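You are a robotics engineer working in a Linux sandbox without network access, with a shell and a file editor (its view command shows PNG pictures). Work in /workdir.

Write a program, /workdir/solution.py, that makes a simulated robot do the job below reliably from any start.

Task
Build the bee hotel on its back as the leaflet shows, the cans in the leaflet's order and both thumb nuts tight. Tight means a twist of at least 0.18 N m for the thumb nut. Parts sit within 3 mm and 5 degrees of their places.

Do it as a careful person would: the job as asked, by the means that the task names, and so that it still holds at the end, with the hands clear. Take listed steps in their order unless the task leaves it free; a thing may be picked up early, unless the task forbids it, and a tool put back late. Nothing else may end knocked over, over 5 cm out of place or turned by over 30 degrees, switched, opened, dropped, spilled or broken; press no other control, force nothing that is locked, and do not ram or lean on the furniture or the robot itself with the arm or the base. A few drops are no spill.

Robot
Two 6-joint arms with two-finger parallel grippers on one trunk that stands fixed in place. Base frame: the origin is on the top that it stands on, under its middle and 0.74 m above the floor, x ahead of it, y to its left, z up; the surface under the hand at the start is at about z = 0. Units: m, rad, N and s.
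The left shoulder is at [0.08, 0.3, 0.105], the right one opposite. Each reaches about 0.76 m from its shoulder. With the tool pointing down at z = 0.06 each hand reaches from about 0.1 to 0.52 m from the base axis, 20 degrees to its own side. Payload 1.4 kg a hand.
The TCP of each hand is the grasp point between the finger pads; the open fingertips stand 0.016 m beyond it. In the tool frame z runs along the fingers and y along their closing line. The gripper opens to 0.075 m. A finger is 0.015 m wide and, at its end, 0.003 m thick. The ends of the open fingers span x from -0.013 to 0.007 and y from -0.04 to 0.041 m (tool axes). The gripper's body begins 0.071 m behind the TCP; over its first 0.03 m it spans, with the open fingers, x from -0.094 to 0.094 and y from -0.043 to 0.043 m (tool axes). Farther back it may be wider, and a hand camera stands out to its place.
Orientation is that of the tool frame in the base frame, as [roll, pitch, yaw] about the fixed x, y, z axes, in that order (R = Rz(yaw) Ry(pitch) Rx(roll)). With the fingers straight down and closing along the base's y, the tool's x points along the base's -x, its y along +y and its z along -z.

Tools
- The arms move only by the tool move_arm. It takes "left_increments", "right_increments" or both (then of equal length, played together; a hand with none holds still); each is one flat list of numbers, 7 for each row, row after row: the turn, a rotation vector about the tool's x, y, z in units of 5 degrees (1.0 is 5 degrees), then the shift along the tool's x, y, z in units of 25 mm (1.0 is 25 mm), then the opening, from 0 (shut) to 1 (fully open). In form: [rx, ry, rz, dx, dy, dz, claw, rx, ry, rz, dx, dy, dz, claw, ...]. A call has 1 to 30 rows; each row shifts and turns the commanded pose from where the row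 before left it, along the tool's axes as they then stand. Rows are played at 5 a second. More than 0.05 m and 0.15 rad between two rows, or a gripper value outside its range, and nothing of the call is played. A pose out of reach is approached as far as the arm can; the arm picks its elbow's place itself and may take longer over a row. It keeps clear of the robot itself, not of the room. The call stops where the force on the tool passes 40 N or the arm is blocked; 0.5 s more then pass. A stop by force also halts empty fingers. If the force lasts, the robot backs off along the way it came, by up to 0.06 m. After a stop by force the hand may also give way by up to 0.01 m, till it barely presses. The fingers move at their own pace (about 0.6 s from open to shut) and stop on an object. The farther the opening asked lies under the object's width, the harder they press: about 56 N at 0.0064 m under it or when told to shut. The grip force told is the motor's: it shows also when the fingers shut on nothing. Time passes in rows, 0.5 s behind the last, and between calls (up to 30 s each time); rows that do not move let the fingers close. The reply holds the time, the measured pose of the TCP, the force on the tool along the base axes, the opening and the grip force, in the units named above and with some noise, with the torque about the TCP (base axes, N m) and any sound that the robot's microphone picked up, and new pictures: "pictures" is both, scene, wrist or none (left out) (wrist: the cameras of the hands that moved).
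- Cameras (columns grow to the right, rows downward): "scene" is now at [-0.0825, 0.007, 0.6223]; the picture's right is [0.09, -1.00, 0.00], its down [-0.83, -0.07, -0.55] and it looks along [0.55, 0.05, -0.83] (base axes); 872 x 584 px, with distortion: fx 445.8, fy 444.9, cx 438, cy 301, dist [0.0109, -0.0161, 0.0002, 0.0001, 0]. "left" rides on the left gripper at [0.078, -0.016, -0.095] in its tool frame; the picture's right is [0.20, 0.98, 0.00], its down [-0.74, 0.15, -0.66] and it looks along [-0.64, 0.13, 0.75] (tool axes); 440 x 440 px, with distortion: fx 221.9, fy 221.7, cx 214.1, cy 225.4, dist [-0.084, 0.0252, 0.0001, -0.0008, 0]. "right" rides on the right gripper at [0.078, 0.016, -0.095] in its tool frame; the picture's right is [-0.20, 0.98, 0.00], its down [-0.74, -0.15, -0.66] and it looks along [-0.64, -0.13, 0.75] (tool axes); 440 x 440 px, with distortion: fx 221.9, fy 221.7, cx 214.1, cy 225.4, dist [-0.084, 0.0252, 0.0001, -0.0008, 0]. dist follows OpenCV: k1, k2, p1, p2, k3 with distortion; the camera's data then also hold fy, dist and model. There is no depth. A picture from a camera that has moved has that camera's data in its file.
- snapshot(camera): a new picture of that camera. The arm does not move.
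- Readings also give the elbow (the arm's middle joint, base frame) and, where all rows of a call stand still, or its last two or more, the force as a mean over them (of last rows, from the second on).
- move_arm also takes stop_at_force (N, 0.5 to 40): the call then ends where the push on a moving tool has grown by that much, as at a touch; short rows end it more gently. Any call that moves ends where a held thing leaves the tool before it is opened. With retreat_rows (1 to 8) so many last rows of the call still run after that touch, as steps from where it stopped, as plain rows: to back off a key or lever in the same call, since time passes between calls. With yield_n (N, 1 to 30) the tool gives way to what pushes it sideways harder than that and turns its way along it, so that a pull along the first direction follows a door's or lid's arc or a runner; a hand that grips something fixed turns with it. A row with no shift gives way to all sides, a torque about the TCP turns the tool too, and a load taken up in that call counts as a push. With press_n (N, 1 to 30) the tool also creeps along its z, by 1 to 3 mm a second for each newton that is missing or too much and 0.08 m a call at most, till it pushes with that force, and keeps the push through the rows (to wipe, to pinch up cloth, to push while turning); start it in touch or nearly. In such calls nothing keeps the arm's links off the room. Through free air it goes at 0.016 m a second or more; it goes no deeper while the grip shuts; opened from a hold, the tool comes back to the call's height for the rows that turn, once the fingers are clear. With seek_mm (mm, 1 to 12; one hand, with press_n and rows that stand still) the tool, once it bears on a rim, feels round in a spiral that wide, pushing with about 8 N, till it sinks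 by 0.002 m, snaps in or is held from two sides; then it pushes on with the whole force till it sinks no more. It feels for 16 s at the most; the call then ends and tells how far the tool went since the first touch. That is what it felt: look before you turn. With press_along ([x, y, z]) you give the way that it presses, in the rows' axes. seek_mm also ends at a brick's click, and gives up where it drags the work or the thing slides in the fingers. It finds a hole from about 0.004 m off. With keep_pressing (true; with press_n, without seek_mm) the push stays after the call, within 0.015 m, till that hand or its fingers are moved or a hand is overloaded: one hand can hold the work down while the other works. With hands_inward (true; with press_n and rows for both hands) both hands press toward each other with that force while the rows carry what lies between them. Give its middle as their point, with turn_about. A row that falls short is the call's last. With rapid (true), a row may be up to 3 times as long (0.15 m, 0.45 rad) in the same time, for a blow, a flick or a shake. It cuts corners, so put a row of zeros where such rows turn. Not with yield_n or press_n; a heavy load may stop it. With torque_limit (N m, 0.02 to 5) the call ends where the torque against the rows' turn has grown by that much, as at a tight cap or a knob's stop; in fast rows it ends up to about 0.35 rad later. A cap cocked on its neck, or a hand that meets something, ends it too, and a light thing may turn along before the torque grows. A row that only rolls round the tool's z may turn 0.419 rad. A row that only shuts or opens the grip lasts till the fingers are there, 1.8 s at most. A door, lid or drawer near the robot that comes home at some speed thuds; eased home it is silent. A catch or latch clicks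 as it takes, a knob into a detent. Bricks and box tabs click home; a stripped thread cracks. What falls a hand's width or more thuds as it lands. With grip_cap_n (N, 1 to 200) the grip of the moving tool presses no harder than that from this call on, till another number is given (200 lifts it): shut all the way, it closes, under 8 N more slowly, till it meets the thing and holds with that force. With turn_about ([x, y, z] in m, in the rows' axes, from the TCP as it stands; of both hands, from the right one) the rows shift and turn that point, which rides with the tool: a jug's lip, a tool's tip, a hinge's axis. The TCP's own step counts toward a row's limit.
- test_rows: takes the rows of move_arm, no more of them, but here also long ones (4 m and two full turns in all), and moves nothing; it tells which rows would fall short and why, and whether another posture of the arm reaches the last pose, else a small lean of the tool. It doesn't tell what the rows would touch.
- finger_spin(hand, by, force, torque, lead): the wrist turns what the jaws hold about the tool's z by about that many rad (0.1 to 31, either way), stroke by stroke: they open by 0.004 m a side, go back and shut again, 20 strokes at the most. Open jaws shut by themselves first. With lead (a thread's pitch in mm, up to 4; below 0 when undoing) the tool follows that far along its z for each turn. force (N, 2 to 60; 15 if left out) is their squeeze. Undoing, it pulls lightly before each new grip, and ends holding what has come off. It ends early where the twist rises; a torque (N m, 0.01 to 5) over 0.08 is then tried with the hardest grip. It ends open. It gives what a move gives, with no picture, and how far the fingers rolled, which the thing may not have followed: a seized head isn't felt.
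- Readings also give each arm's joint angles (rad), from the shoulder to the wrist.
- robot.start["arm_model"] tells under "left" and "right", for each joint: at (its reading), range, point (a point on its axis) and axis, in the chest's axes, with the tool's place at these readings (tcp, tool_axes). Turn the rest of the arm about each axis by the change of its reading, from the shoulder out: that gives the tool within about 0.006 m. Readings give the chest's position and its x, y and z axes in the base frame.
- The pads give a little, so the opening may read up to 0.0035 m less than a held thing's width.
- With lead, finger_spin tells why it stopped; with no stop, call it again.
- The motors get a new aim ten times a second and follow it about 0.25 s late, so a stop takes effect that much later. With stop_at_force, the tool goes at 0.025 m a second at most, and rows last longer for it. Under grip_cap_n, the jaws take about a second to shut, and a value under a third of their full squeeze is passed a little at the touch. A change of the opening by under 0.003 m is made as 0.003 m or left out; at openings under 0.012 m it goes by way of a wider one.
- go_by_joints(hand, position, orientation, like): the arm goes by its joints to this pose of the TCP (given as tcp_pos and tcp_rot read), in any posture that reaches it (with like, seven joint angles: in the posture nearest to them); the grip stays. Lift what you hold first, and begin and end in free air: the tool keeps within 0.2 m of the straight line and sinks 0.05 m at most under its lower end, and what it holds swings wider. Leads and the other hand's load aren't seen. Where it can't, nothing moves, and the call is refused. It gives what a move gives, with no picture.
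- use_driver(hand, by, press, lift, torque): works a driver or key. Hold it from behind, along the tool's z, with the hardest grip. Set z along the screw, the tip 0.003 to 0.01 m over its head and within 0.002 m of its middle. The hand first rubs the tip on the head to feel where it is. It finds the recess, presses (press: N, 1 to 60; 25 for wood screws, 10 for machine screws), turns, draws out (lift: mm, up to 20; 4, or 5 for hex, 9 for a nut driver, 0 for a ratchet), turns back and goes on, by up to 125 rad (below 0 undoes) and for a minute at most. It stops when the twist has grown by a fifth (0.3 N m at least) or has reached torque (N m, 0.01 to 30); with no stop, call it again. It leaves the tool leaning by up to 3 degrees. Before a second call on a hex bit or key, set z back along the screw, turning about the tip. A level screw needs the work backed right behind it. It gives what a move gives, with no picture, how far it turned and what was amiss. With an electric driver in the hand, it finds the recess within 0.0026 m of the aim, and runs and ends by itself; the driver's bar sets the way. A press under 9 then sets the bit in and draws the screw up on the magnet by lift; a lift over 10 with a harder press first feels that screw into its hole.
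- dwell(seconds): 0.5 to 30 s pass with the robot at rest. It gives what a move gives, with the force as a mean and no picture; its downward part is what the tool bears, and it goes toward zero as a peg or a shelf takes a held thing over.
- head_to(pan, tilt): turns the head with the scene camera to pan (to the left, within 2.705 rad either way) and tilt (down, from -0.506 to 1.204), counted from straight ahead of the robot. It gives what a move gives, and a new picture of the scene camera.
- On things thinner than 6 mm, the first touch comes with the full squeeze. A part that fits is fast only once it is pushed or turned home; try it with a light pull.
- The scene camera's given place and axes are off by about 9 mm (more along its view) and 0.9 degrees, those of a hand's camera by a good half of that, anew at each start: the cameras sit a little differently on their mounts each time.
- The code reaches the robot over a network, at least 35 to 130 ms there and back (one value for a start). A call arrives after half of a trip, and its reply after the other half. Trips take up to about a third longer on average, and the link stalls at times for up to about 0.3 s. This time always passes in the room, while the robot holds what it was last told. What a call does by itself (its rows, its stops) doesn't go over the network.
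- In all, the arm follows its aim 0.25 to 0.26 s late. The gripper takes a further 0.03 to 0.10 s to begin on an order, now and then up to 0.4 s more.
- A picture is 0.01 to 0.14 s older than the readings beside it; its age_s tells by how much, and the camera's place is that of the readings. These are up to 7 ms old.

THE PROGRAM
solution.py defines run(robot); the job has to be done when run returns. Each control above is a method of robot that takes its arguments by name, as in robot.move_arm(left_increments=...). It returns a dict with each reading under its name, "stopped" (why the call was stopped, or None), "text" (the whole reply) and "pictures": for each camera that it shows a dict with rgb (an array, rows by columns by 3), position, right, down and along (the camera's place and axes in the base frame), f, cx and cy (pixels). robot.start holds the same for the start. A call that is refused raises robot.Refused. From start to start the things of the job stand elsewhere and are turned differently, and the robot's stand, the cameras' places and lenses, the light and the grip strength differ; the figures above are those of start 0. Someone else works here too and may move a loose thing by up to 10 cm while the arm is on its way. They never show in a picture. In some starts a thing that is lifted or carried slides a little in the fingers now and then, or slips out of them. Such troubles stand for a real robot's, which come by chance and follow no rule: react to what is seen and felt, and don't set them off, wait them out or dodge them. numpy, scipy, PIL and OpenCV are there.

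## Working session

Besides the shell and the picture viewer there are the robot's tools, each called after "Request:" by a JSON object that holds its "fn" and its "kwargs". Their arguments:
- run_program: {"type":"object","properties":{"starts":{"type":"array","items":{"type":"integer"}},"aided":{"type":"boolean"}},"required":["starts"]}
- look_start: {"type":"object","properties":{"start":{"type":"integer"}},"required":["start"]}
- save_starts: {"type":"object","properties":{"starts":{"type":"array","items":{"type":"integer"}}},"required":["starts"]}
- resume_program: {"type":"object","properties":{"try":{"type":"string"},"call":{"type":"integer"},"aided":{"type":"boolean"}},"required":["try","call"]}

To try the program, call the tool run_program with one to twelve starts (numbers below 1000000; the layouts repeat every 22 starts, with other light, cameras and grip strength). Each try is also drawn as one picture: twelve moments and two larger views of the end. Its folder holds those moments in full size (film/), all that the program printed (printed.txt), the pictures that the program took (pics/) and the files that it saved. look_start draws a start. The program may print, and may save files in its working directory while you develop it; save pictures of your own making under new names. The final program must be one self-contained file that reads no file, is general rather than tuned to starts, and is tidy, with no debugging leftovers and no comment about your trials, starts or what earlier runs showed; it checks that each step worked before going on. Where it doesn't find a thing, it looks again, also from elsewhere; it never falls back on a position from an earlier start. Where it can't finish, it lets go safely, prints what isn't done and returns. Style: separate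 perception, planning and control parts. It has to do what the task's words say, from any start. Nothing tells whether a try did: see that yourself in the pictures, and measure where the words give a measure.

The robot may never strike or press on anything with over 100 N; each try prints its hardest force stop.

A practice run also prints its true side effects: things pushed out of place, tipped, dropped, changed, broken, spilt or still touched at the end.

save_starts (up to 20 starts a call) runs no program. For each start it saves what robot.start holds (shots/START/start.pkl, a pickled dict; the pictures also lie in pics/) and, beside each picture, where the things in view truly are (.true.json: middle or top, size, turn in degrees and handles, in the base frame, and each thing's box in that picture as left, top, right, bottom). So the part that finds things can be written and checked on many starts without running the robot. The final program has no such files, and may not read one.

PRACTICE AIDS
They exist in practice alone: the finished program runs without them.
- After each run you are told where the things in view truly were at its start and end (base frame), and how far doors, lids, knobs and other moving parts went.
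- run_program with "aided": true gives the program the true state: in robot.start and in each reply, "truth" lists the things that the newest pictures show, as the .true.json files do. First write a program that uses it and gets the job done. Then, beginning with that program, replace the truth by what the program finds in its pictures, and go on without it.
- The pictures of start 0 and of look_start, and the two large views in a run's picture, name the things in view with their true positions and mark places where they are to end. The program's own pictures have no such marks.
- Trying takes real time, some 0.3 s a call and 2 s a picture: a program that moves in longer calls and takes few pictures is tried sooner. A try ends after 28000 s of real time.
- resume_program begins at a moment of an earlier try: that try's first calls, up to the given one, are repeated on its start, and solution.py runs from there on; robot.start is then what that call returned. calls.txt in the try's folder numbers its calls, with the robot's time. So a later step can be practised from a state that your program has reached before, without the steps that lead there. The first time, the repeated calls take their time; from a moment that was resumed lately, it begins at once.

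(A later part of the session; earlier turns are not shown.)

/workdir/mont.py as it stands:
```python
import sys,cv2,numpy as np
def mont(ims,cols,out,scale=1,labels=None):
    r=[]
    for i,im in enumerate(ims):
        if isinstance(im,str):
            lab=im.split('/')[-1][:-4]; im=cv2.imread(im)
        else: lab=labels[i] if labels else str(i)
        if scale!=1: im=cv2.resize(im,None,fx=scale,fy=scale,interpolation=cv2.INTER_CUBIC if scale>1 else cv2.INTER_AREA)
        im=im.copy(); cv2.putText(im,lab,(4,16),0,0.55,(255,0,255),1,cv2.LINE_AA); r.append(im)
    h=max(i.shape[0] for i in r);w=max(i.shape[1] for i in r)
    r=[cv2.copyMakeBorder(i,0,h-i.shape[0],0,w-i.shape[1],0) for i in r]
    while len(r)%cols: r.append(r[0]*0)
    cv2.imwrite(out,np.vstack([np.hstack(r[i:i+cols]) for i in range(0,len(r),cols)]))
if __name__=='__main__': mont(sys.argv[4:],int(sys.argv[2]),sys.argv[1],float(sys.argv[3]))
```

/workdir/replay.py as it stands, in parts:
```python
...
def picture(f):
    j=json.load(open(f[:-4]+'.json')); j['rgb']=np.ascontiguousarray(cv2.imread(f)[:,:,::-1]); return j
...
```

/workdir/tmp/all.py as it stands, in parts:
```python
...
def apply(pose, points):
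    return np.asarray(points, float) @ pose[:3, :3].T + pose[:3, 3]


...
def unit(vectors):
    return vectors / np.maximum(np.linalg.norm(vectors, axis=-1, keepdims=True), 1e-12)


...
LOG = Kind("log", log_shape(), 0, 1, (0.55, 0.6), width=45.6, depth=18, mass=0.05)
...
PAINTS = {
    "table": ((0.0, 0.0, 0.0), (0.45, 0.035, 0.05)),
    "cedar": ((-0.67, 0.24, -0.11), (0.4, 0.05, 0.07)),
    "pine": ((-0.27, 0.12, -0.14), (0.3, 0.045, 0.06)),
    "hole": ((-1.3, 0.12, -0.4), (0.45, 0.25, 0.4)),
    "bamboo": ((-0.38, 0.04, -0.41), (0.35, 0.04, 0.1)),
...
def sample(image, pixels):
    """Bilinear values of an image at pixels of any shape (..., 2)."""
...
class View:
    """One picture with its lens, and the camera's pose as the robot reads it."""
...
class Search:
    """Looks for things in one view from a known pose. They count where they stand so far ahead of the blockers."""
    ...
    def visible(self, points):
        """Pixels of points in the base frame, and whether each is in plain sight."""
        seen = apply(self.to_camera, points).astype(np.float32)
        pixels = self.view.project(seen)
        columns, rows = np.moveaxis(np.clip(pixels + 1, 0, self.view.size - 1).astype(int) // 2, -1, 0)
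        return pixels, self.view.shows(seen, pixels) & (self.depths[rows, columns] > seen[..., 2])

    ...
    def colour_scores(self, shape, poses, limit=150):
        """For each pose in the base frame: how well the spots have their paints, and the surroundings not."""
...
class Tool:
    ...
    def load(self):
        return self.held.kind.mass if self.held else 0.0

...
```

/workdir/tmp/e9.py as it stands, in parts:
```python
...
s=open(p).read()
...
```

```bash
cd /workdir; cat > an59.py <<'E'
import sys,os,pickle,numpy as np,devrun,cv2
from replay import picture
from mont import mont
os.chdir('/workdir/tmp'); m=devrun.load(); m.note=lambda *a:None
D=pickle.load(open('logs.pkl','rb')); sh=m.LOG.shape; T={p:[] for p in set(sh.paints)}; ims=[];labs=[]
for f,cam,tint,bl,p,sc,_ in D:
    v=m.View('scene',picture(f)); v.table_tint=tint; s=m.Search(v,cam,bl)
    pts=m.apply(p,sh.spots); px,vis=s.visible(pts); face=(sh.normals*m.unit(s.eye-pts)).sum(-1)>.3
    for paint in T:
        k=(sh.paints==paint)&face&vis
        if k.any(): T[paint].append(m.sample(v.tints,px[k])-tint)
    c=px.mean(0).astype(int); ims.append(cv2.resize(cv2.getRectSubPix(v.rgb[:,:,::-1].copy(),(70,70),tuple(map(float,c))),(105,105))); labs.append('%.2f'%s.colour_scores(sh,p[None])[0])
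for paint in T:
    a=np.vstack(T[paint]); print(paint,len(a),m.PAINTS[paint]); print(np.percentile(a,(5,16,50,84,95),axis=0).T)
    print('   last',np.median(T[paint][-1],0))
mont(ims,14,'/workdir/tmp/m.png',1,labs)
E
python3 an59.py
```

```text
hole 252 ((-1.3, 0.12, -0.4), (0.45, 0.25, 0.4))
[[-1.61 -1.39 -0.99 -0.71 -0.52]
 [ 0.12  0.17  0.25  0.36  0.39]
 [-0.57 -0.49 -0.36 -0.2  -0.11]]
   last [-0.9   0.22 -0.24]
bark 905 ((-1.08, 0.065, 0.045), (0.3, 0.05, 0.07))
[[-1.4  -1.23 -0.99 -0.75 -0.6 ]
 [ 0.    0.02  0.05  0.08  0.1 ]
 [-0.01  0.02  0.07  0.11  0.14]]
   last [-0.89  0.03  0.1 ]
pine 841 ((-0.27, 0.12, -0.14), (0.3, 0.045, 0.06))
[[-0.39 -0.32 -0.15  0.    0.09]
 [ 0.03  0.06  0.09  0.13  0.15]
 [-0.17 -0.14 -0.09 -0.01  0.02]]
   last [0.15 0.04 0.02]
```

View /workdir/tmp/m.png

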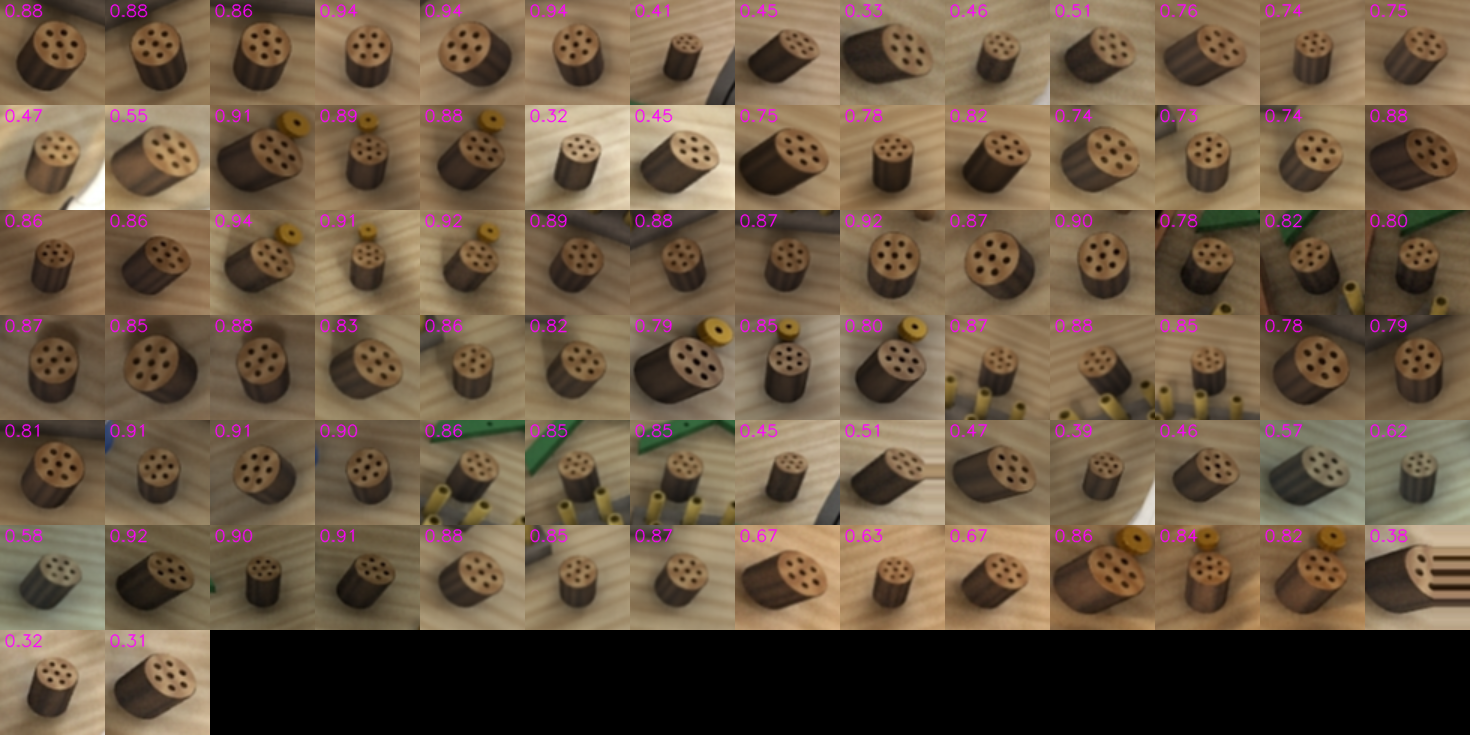

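```bash
cd /workdir && wc -l src/*.py solution.py && cat src/d_view.py
```

```text
   169 src/a_geometry.py
   167 src/b_shape.py
   321 src/b_things.py
    80 src/c_linkage.py
   236 src/d_view.py
   149 src/e_search.py
   180 src/f_world.py
   461 src/g_scene.py
   438 src/h_plan.py
   143 src/i_control.py
   429 src/j_skills.py
   272 src/k_job.py
  3007 solution.py
  6052 total


# ======================================================================================
# Perception: pictures
# ======================================================================================

# A paint's logarithmic green, red over green and blue over green, less the table's; then their deviations.
PAINTS = {
    "table": ((0.0, 0.0, 0.0), (0.45, 0.035, 0.05)),
    "cedar": ((-0.67, 0.24, -0.11), (0.4, 0.05, 0.07)),
    "pine": ((-0.27, 0.12, -0.14), (0.3, 0.045, 0.06)),
    "hole": ((-1.3, 0.12, -0.4), (0.45, 0.25, 0.4)),
    "bamboo": ((-0.38, 0.04, -0.41), (0.35, 0.04, 0.1)),
    "grey": ((-0.62, -0.045, 0.135), (0.35, 0.045, 0.06)),
    "red": ((-1.15, 0.88, 0.0), (0.4, 0.22, 0.12)),
    "yellow": ((-0.15, 0.1, -1.05), (0.4, 0.08, 0.3)),
    "blue": ((-0.75, -0.4, 0.67), (0.4, 0.15, 0.18)),
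    "reeds": ((-0.8, 0.08, -0.02), (0.4, 0.07, 0.09)),
    "cork": ((-0.35, 0.15, -0.12), (0.35, 0.045, 0.055)),
    "bark": ((-1.08, 0.065, 0.045), (0.3, 0.05, 0.07)),
    "green": ((-0.5, -0.62, -0.22), (0.4, 0.16, 0.1)),
    "brass": ((-0.4, 0.16, -0.77), (0.45, 0.07, 0.2)),
    "paper": ((0.2, -0.14, 0.24), (0.3, 0.05, 0.07)),
    "print": ((-0.5, 0.08, 0.0), (0.45, 0.15, 0.17)),
}


def sample(image, pixels):
    """Bilinear values of an image at pixels of any shape (..., 2)."""
    flat = np.asarray(pixels, np.float32).reshape(-1, 2)
    padded = np.zeros((-(-len(flat) // 512) * 512 or 512, 2), np.float32)
    padded[:len(flat)] = flat
    values = cv2.remap(image, padded.reshape(-1, 512, 2), None, cv2.INTER_LINEAR, borderMode=cv2.BORDER_REPLICATE)
    return values.reshape((-1,) + image.shape[2:])[:len(flat)].reshape(np.shape(pixels)[:-1] + image.shape[2:])


class View:
    """One picture with its lens, and the camera's pose as the robot reads it."""

    def __init__(self, camera, picture):
        self.camera = camera
        self.rgb = np.asarray(picture["rgb"])[..., :3]
        self.image = self.rgb.astype(np.float32)
        self.size = np.array(self.rgb.shape[1::-1])
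        self.focal = np.array([picture["f"], picture.get("fy", picture["f"])], float)
        self.centre = np.array([picture["cx"], picture["cy"]], float)
        self.lens = np.array(picture.get("dist", np.zeros(5)), float)
        axes = np.array([picture["right"], picture["down"], picture["along"]]).T
        self.read_pose = pose_of(Rotation.from_matrix(axes).as_matrix(), np.array(picture["position"]) * 1000)
        self.gradients, self.likenesses = {}, {}
        self.table_tint, self.earlier = None, None

    def free_memory(self):
        self.gradients, self.likenesses = {}, {}

    def shares_pose(self, pose):
        return np.abs(self.read_pose - pose)[:3, :3].max() < 0.02

    def project(self, points):
        """Pixels of points that are given in the camera's axes."""
        depth = np.maximum(points[..., 2], 1.0)
        x, y = np.clip(points[..., 0] / depth, -2, 2), np.clip(points[..., 1] / depth, -2, 2)
        k1, k2, p1, p2, k3 = self.lens
        r2 = x * x + y * y
        gain = 1 + r2 * (k1 + r2 * (k2 + r2 * k3))
        return np.stack([x * gain + 2 * p1 * x * y + p2 * (r2 + 2 * x * x),
                         y * gain + 2 * p2 * x * y + p1 * (r2 + 2 * y * y)], -1) * self.focal + self.centre

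    def rays(self, pixels):
        pixels = np.asarray(pixels, float)
        rays = np.concatenate([(pixels - self.centre) / self.focal, np.ones(pixels.shape[:-1] + (1,))], -1)
        for _ in range(8):
            rays[..., :2] += (pixels - self.project(rays)) / self.focal
        return rays

    def shows(self, points, pixels=None, border=3):
        pixels = self.project(points) if pixels is None else pixels
        ahead = points[..., 2] > np.maximum(10, 0.55 * np.linalg.norm(points[..., :2], axis=-1))
        return ahead & (pixels > border).all(-1) & (pixels < self.size - 1 - border).all(-1)

    def coarse_rays(self):
        """The rays of every other column and row."""
        return self.rays(grid(0, self.size[0] - 1, 0, self.size[1] - 1, 2))

    def tints(self):
        return np.log(cv2.GaussianBlur(self.image, (0, 0), 0.7) + 6) @ np.float32([[0, 1, 0], [1, -1, -1], [0, 0, 1]])

    def likeness(self, paint):
        """For each pixel, from 0 to 1, how surely it shows this paint and not the table."""
        def kernel(name):
            mean, deviation = np.float32(PAINTS[name])
            return 1 / (1 + (((self.tints - self.table_tint - mean) / deviation) ** 2).sum(-1) / 6) ** 4

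        if paint not in self.likenesses:
            own = kernel(paint)
            self.likenesses[paint] = own if paint == "table" else own / (own + self.likeness("table") + 0.04)
        return self.likenesses[paint]

    def gradient(self, blur):
        """The colour gradients along columns and rows, relative to the local brightness."""
        if blur not in self.gradients:
            smooth = cv2.GaussianBlur(self.image, (0, 0), blur)
            level = cv2.GaussianBlur(self.image.mean(2), (0, 0), 5)[..., None] + 25
            self.gradients[blur] = [cv2.Sobel(smooth, -1, dx, 1 - dx, ksize=3, scale=(blur + 0.5) / 8) / level
                                    for dx in (1, 0)]
        return self.gradients[blur]

    def contrast(self, pixels, normals, dark, blur):
        """How strong an edge across each normal is; with dark set, only one that darkens that way."""
        along_u, along_v = (sample(image, pixels) for image in self.gradient(blur))
        across = along_u * normals[..., :1] + along_v * normals[..., 1:]
        mean = across.mean(-1, keepdims=True)
        strength = np.sqrt(mean[..., 0] ** 2 + 6 * ((across - mean) ** 2).mean(-1))
        return np.where(dark * mean[..., 0] > 0, 0, strength)


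@dataclass
class Fit:
    pose: np.ndarray            # of the thing, in the camera's axes
    information: np.ndarray     # what the picture tells about that pose's twist
    pull: np.ndarray            # how the picture draws on that twist, against the expectation
    score: float                # the share of the model's edges that the picture shows
    surprise: float             # the squared distance from the expected pose, in deviations
    count: int


class Outline:
    """The visible edge points of one thing in one view, for finding that thing's pose."""

    def __init__(self, view, shape, pose, blockers):
        """pose is the thing in the camera's axes; blockers are (solid, its pose there, margin)."""
        self.view = view
        points, tangents, weights, dark, strokes = shape.edges(inverse(pose)[:3, 3])
        keep = view.shows(apply(pose, points))
        own = [(solid, pose, -0.25) for solid in shape.solids]
        keep[keep] = in_sight(apply(pose, points[keep]), own + blockers)
        self.points, self.tangents, self.weights, self.dark, self.strokes = (
            values[keep] for values in (points, tangents, weights, dark, strokes))

    def project(self, pose):
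        """Pixels and normals of the points, and how a twist of the thing moves each along its normal."""
        nudges = np.vstack([np.zeros(3), 0.01 * np.eye(3)])
        pixels, *nudged = self.view.project(apply(pose, self.points + nudges[:, None]))
        slopes = (np.stack(nudged, -1) - pixels[..., None]) / 0.01
        along = unit(np.einsum("nij,nj->ni", slopes, self.tangents))
        normals = np.c_[along[:, 1], -along[:, 0]]
        pull = np.einsum("ni,nij->nj", normals, slopes)
        return pixels, normals, np.c_[np.cross(self.points, pull), pull]

    def match(self, pose, reach):
        """Each point's distance to the nearest good edge, the trust in that edge, and the slopes."""
        pixels, normals, slopes = self.project(pose)
        steps = np.arange(-math.ceil(2 * reach + 1), math.ceil(2 * reach + 1) + 0.1, 0.5)
        along = np.c_[-normals[:, 1], normals[:, 0]]
        spots = pixels[:, None] + steps[:, None] * normals[:, None]
        strength = sum(self.view.contrast(spots + side * along[:, None], normals[:, None], self.dark[:, None], 0.6)
                       for side in (-1, 0, 1)) / 3
        before, here, after = strength[:, :-2], strength[:, 1:-1], strength[:, 2:]
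        peaks = (here >= before) & (here > after)
        merit = peaks * here / (here + 0.06) * np.exp(-0.5 * (steps[1:-1] / reach) ** 2)
        rows, best = np.arange(len(pixels)), merit.argmax(1)
        before, here, after = before[rows, best], here[rows, best], after[rows, best]
        offsets = steps[1:-1][best] + 0.25 * (before - after) / np.minimum(before - 2 * here + after, -1e-9)
        trust = peaks[rows, best] * here ** 2 / (here ** 2 + 0.03 ** 2)
        return np.clip(offsets, steps[0], steps[-1]), trust, slopes

    def blur_of(self, pose, prior):
        """By how many pixels the edges may lie off."""
        slopes = self.project(pose)[2]
        return math.sqrt(np.percentile(((slopes @ prior) * slopes).sum(1), 80))

    def fit(self, start, expected, prior, reach):
        """Draws the model from start onto the picture's edges, beginning so many pixels off."""
        pose, stiffness = start, np.linalg.inv(prior)
        for reach in [wide for wide in (6, 4, 3, 2, 1.5) if wide <= reach] + [1.2, 1.0]:
            offsets, trust, slopes = self.match(pose, reach)
            pull, step = stiffness @ twist_between(pose, expected), np.zeros(6)
            for _ in range(3):
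                weights = 4 * trust * self.weights / (1 + ((offsets - slopes @ step) / (0.45 * reach)) ** 2) ** 2
                information = slopes.T @ (weights[:, None] * slopes)
                step = np.linalg.solve(information + stiffness, slopes.T @ (weights * offsets) + pull)
            pose = twisted(pose, step)
        hits = trust * np.exp(-0.5 * ((offsets - slopes @ step) / 0.6) ** 2)
        twist = twist_between(expected, pose)
        return Fit(pose, information, stiffness @ twist, np.average(hits, weights=self.weights),
                   twist @ stiffness @ twist, len(hits))

    def likely_poses(self, pose, prior, count):
        """The poses, among many drawn from the prior, at which most edges meet edges of the picture."""
        step = max(1, len(self.points) // 70)
        points, dark, normals = self.points[::step], self.dark[::step], self.project(pose)[1][::step]
        draws, root = np.random.default_rng(0).normal(size=(900, 6)), np.linalg.cholesky(prior)
        width = self.blur_of(pose, prior)
        for blur in (2.5, 1.5, 1.5):
            twists = draws @ root.T
            turned = Rotation.from_rotvec(twists[:, :3]).as_matrix() @ points.T
            pixels = self.view.project(apply(pose, turned.transpose(0, 2, 1) + twists[:, None, 3:]))
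            contrast = self.view.contrast(pixels, normals, dark, blur)
            order = np.argsort(0.002 * (draws ** 2).sum(1) - (contrast / (contrast + 0.06)).mean(1))
            best = []
            for index in order[:200]:
                if len(best) < 8 and all(np.abs(pixels[index] - pixels[other]).mean() > blur for other in best):
                    best.append(index)
            jitter = np.random.default_rng(1).normal(size=(60, 1, 6)) * min(1.0, 1.2 * blur / width)
            draws = np.vstack([draws[best], (draws[best] + jitter).reshape(-1, 6)])
        return [twisted(pose, twists[index]) for index in best[:count]]


def in_sight(points, blockers):
    """Which points, in a camera's axes, no blocker hides; blockers are (solid, its pose there, margin)."""
    clear, rays = np.ones(len(points), bool), unit(points)
    for solid, pose, margin in blockers:
        centre = pose[:3, :3] @ solid.centre + pose[:3, 3]
        near = clear & (centre @ centre - np.maximum(rays @ centre, 0) ** 2 < (solid.radius + 2 * abs(margin)) ** 2)
        if near.any():
            back = inverse(pose)
            clear[near] = ~solid.hides(back[:3, 3], apply(back, points[near]), margin)
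    return clear


def best_fit(view, shape, expected, prior, blockers, least=12):
    """Fits a shape that is expected at a pose in the camera's axes; None if too little of it shows."""
    outline = Outline(view, shape, expected, blockers)
    if len(outline.points) < least:
        return None
    blur = outline.blur_of(expected, prior)
    fit = outline.fit(expected, expected, prior, max(1.5, 2 * blur))
    if blur > 2:
        fits = [outline.fit(start, expected, prior, 3) for start in outline.likely_poses(expected, prior, 3)]
        fit = max([fit, *fits], key=lambda fit: fit.score - 0.003 * fit.surprise)
    if blur > 1:
        outline = Outline(view, shape, fit.pose, blockers)
        fit = outline.fit(fit.pose, expected, prior, 1.5) if len(outline.points) >= least else None
    return fit
```

```bash
cd /workdir && cat src/e_search.py && cat an59.py && cat an58.py && cat an57.py
```

```text
# ======================================================================================
# Perception: searching a picture for a thing by its colours
# ======================================================================================

class Search:
    """Looks for things in one view from a known pose. They count where they stand so far ahead of the blockers."""

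    UNSEEN = 0.3    # what a hidden spot counts

    def __init__(self, view, camera, blockers, ahead=12):
        self.view, self.eye, self.to_camera, self.blockers = view, camera[:3, 3], inverse(camera), blockers
        self.depths = np.full(view.coarse_rays.shape[:2], 1e5, np.float32)
        for solid, pose, margin in blockers:
            self.draw(solid, pose, margin)
        self.depths -= ahead

    def draw(self, solid, pose, margin):
        """Enters the depth of a solid's front for each pixel that it covers."""
        corners = apply(pose, solid.corners + unit(solid.corners - solid.centre) * margin)
        if (corners[:, 2] > 5).all():
            mask, planes = np.zeros(self.depths.shape, np.uint8), solid.planes @ inverse(pose)
            cv2.fillConvexPoly(mask, cv2.convexHull((self.view.project(corners) / 2).round().astype(np.int32)), 1)
            fronts, covered = planes[planes[:, 3] > 0], mask > 0
            depths = fronts[:, 3] / np.maximum(-self.view.coarse_rays[covered] @ fronts[:, :3].T, 1e-6)
            depths = np.minimum(depths.max(1, initial=0), corners[:, 2].max())
            self.depths[covered] = np.minimum(self.depths[covered], depths)

    def visible(self, points):
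        """Pixels of points in the base frame, and whether each is in plain sight."""
        seen = apply(self.to_camera, points).astype(np.float32)
        pixels = self.view.project(seen)
        columns, rows = np.moveaxis(np.clip(pixels + 1, 0, self.view.size - 1).astype(int) // 2, -1, 0)
        return pixels, self.view.shows(seen, pixels) & (self.depths[rows, columns] > seen[..., 2])

    def changes(self, points):
        """For the points in sight, how much their colours differ from those in an earlier picture, if there is one."""
        (pixels, visible), earlier = self.visible(points), self.view.earlier
        if not earlier:
            return np.zeros(0)
        before = earlier.project(apply(inverse(earlier.read_pose) @ self.view.read_pose @ self.to_camera, points))
        differences = sample(self.view.tints, pixels) - sample(earlier.tints, before)
        return np.linalg.norm(differences[visible] * (1, 3, 2), axis=1)

    def table_tint(self):
        """The table's colour in this picture, if enough of it shows."""
        pixels, visible = self.visible(at_height(grid(100, 480, -400, 400, 10), 0))
        pixels = pixels[visible]
        tints = sample(self.view.tints, pixels[sample(self.view.image, pixels).max(-1) < 245])
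        return np.median(tints, 0) if len(tints) > 60 else None

    def colour_scores(self, shape, poses, limit=150):
        """For each pose in the base frame: how well the spots have their paints, and the surroundings not."""
        step = max(1, len(shape.spots) // limit)
        spots, normals, paints = shape.spots[::step], shape.normals[::step], shape.paints[::step]
        rotations = poses[:, :3, :3].transpose(0, 2, 1)
        points = spots @ rotations + poses[:, None, :3, 3]
        weights = np.clip(((normals @ rotations) * unit(self.eye - points)).sum(-1) - 0.15, 0, 0.5)
        pixels, visible = self.visible(points)
        logs, shares = 0, 1e-6
        for paint in set(paints):
            own = paints == paint
            values = np.where(visible[:, own], sample(self.view.likeness(paint), pixels[:, own]), self.UNSEEN)
            weight = weights[:, own].sum(1) + 1e-6
            logs += np.sqrt(weight) * np.log((values * weights[:, own]).sum(1) / weight + 0.03)
            shares += np.sqrt(weight)
        middle, bearings = pixels.mean(1, keepdims=True), circle(1, 8)
        halo = middle + (1.3 * ((pixels - middle) @ bearings.T).max(1) + 3)[..., None] * bearings
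        return np.exp(logs / shares) * (1 - 0.6 * sample(self.view.likeness(shape.main_paint()), halo).mean(1))

    def candidates(self, shape, rest, yaws, area, count):
        """The likeliest poses of a shape that lies as rest does, within an area and a range of yaws."""
        corners = apply(rest, shape.corners())
        radius, height = np.linalg.norm(corners[:, :2], axis=1).max(), corners[:, 2].mean()
        pitch = float(np.clip(radius / 7, 3.5, 14))
        yaw_pitch = 1.8 * pitch / radius if yaws[1] > yaws[0] else 0
        places = grid(*area, pitch)
        pixels, visible = self.visible(places @ np.eye(2, 3) + (*corners[:, :2].mean(0), height))
        density = sample(self.view.likeness(shape.main_paint()), pixels) * visible
        near, wide = (ndimage.uniform_filter(density, max(1, round(size * radius / pitch))) for size in (1, 3.5))
        order = np.argsort((0.7 * wide - near).ravel())[:600 if yaw_pitch else 3000]
        places = places.reshape(-1, 2)[order[near.ravel()[order] > 0.04]]
        trials = np.array([(*place, yaw) for place in places
                           for yaw in np.arange(yaws[0], yaws[1] + 1e-6, yaw_pitch or 1)])
        nudges = np.array(list(itertools.product((-1, 0, 1), (-1, 0, 1), (-1, 0, 1) if yaw_pitch else (0,))))
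        best = []
        for level in range(4 if len(trials) else 0):
            scores = np.concatenate([self.colour_scores(shape, level_poses(part) @ rest, 200 if level else 50)
                                     for part in np.array_split(trials, 1 + len(trials) // 2000)])
            best = []
            for index in np.argsort(-scores)[:400]:
                if len(best) < 2 * count and all(
                        np.linalg.norm(trials[index, :2] - other[:2]) > min(0.8 * radius, 30) or
                        abs(wrap(trials[index, 2] - other[2], max(yaws[1] - yaws[0], 3))) > 0.5 for _, other in best):
                    best.append((scores[index], trials[index]))
            trials = np.vstack([trial + nudges * (pitch, pitch, yaw_pitch) * 0.7 / 1.8 ** level for _, trial in best])
        return [(score, level_poses(trial) @ rest) for score, trial in best[:count]]


def propped_poses(searches, shape, relief, tilts, area, count):
    """By the colours in several views, the likeliest poses of a shape on other things; tilts limit pitch and roll."""
    dice, corners = np.random.default_rng(0), shape.corners()
    size, ends = np.ptp(corners, axis=0).max(), shape.rods[0][0] if shape.rods else corners
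    points = skin(shape.solids, max(5.0, size / 12))
    seeds = dice.uniform((*area[::2], 0), (*area[1::2], 130), (200000, 3))
    density = dice.random(len(seeds))
    for search in searches:
        pixels, visible = search.visible(seeds)
        density *= np.where(visible, sample(search.view.likeness(shape.main_paint()), pixels), search.UNSEEN) + 0.05

    def judge(trials):
        poses = level_poses(trials[:, :3])
        poses[:, :3, :3] = Rotation.from_euler("ZYX", trials[:, 2:]).as_matrix()
        poses, hangs = relief.rested(poses @ pose_of(None, -corners.mean(0)), points)
        colours = np.mean([search.colour_scores(shape, poses, 70) for search in searches], 0)
        return poses, colours * (0.55 + 0.45 * np.exp(-(hangs / 12) ** 2))

    places = np.tile(seeds[np.argsort(-density)[:1500], :2], (8, 1)) + dice.normal(size=(12000, 2)) * size / 10
    yaws = dice.uniform(-math.pi, math.pi, len(places))
    trials = np.c_[places, yaws, dice.uniform(-1, 1, (len(places), 2)) ** 3 * tilts]
    scatter = np.r_[size / 10, size / 10, 0.25, 0.25 * np.array(tilts)]
    for level in range(9):
        poses, scores = map(np.concatenate, zip(*map(judge, np.array_split(trials, 1 + len(trials) // 1500))))
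        marks, best = np.sort(apply_each(poses, ends), 1), []
        for index in np.argsort(-scores)[:1000]:
            if len(best) < 48 - 5 * level and (np.abs(marks[best] - marks[index]).max((1, 2)) > size / 6).all():
                best.append(index)
        jitter = dice.normal(size=(60, 1, 5)) * scatter * 0.72 ** level
        trials = np.vstack([trials[best], (trials[best] + jitter).reshape(-1, 5)])
        trials[:, 3:] = np.clip(trials[:, 3:], np.negative(tilts), tilts)
    return poses[best[:count]]


def joint_fit(searches, shape, pose):
    """Fits a shape to the edges in several views; gives a fit with their mean score, and the pose in the base frame."""
    pose, prior = (pose, spread(4, 4)) if is_propped(pose) else (flattened(pose), spread((0.2, 0.2, 4), (4, 4, 1)))
    for _ in range(2):
        doubt, fits = prior, []
        for search in searches:
            fit = best_fit(search.view, shape, search.to_camera @ pose, doubt + spread(0.4, 1.2), search.blockers, 16)
            if fit:
                fits.append(fit)
                pose = inverse(search.to_camera) @ fit.pose
                doubt = np.linalg.inv(np.linalg.inv(doubt) + 0.2 * fit.information)
    if not fits:
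        return None, pose
    score = np.average([fit.score for fit in fits], weights=[fit.count for fit in fits])
    return replace(fits[0], score=score), pose
import sys,os,pickle,numpy as np,devrun,cv2
from replay import picture
from mont import mont
os.chdir('/workdir/tmp'); m=devrun.load(); m.note=lambda *a:None
D=pickle.load(open('logs.pkl','rb')); sh=m.LOG.shape; T={p:[] for p in set(sh.paints)}; ims=[];labs=[]
for f,cam,tint,bl,p,sc,_ in D:
    v=m.View('scene',picture(f)); v.table_tint=tint; s=m.Search(v,cam,bl)
    pts=m.apply(p,sh.spots); px,vis=s.visible(pts); face=(sh.normals*m.unit(s.eye-pts)).sum(-1)>.3
    for paint in T:
        k=(sh.paints==paint)&face&vis
        if k.any(): T[paint].append(m.sample(v.tints,px[k])-tint)
    c=px.mean(0).astype(int); ims.append(cv2.resize(cv2.getRectSubPix(v.rgb[:,:,::-1].copy(),(70,70),tuple(map(float,c))),(105,105))); labs.append('%.2f'%s.colour_scores(sh,p[None])[0])
for paint in T:
    a=np.vstack(T[paint]); print(paint,len(a),m.PAINTS[paint]); print(np.percentile(a,(5,16,50,84,95),axis=0).T)
    print('   last',np.median(T[paint][-1],0))
mont(ims,14,'/workdir/tmp/m.png',1,labs)
"caches calibrated overview searches with the log's true place"
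import sys,os,re,pickle,glob,numpy as np,devrun
from replay import picture
os.chdir('/workdir/tmp'); m=devrun.load(); m.note=lambda *a:None
out=[]
runs=[d for p in('045','046','047','048','053','060') for d in sorted(glob.glob(f'/workdir/runs/{p}_*'))]+['/workdir/runs/063_start129']
for d in runs:
    if '063' in d: xy=(230,-388)
    else:
        t=open(d+'/log.txt').read(); k=re.search(r'pick log \w+ \[True\] \(([-\d.]+) ([-\d.]+)',t)
        if not k or 'log has moved' in t: continue
        xy=float(k[1]),float(k[2])
    r=d+'/pics/'; st=pickle.load(open('/workdir/shots/%d/start.pkl'%(int(d.split('start')[1])%22),'rb'))
    st['pictures']={c:picture(r+'000_%s.png'%c) for c in('scene','left','right')}
    w=m.World(st); v=w.take(st); w.discover(v['scene'],0.15)
    for h,t in w.tools.items(): t.follow(t.linkage.forward(m.Planner(w).parked(h)),75)
    if w.one(m.LOG): w.things.remove(w.one(m.LOG))
    fs=sorted(glob.glob(r+'00[1-9]_scene.png'))[1:6:2]
    for f in fs:
        v=w.take({'pictures':{'scene':picture(f)}})['scene']; w.see_all(v); s=w.search_in(v)
        cam=w.cameras['scene'].pose(); fit=m.best_fit(v,m.LOG.shape,m.inverse(cam)@m.level_pose(*xy,0,0),m.spread((.3,.3,.01),(9,9,2)),s.blockers)
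        if fit and fit.count>35 and fit.score>.6: out.append((f,cam,v.table_tint,s.blockers,cam@fit.pose,fit.score,[(t.kind.name,t.pose()) for t in w.things]))
pickle.dump(out,open('/workdir/tmp/logs.pkl','wb')); print(len(out))
import sys,os,pickle,glob,numpy as np,devrun
from replay import picture
os.chdir('/workdir/tmp'); m=devrun.load()
def note(what,*a):
    if what=='adopt': print('   adopt',a[1].kind.name,devrun.ps(a[1].pose()),'%.2f/%.2f merit %.2f n%d'%(a[2].colour,a[2].fit.score,a[2].merit,a[2].fit.count))
    if isinstance(what,m.Thing) and what.kind is m.LOG and a[1]: print('   see log %.2f n%d'%(a[1].score,a[1].count),a[3:])
m.note=note
r='/workdir/runs/%s/pics/'%sys.argv[1]
st=pickle.load(open('/workdir/shots/%d/start.pkl'%(int(sys.argv[1].split('start')[1])%22),'rb'))
st['pictures']={c:picture(r+'000_%s.png'%c) for c in('scene','left','right')}
w=m.World(st); v=w.take(st); w.discover(v['scene'],0.15)
for h,t in w.tools.items():
    pl=m.Planner(w); t.follow(t.linkage.forward(pl.parked(h)),75)
for n,mer in((5,.1),(7,.1),(9,0)):
    print(n); v=w.take({'pictures':{'scene':picture(r+'%03d_scene.png'%n)}})['scene']; w.see_all(v); w.discover(v,mer)
    print('   log:',['%.2f/%.2f@%d,%d'%(x.colour,x.fit.score,*x.pose[:2,3]) for x in w.sightings(v,m.LOG,w.one(m.LOG))[:3]])
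print([k.name for k in w.missing()])
v=w.take({'pictures':{'scene':picture(r+'007_scene.png')}})['scene']; w.see_all(v); s=w.search_in(v); sh=m.LOG.shape
P=np.array([m.level_pose(230+dx,-388+dy,0,0) for dx in range(-15,16,3) for dy in range(-15,16,3)]); sc=s.colour_scores(sh,P); p=P[sc.argmax()]; print(sc.max(),p[:3,3])
pts=m.apply(p,sh.spots); px,vis=s.visible(pts); face=(sh.normals*m.unit(s.eye-pts)).sum(-1)>.15
for paint in set(sh.paints):
    k=(sh.paints==paint)&face; t=m.sample(v.tints,px[k])-v.table_tint
    print(paint,k.sum(),vis[k].mean(),np.median(t,0),t.std(0),m.sample(v.likeness(paint),px[k]).mean(),m.PAINTS[paint])
print([(round(c,2),q[:2,3].round()) for c,q in s.candidates(sh,np.eye(4),(0,0),m.TABLE_AREA,10)])
```

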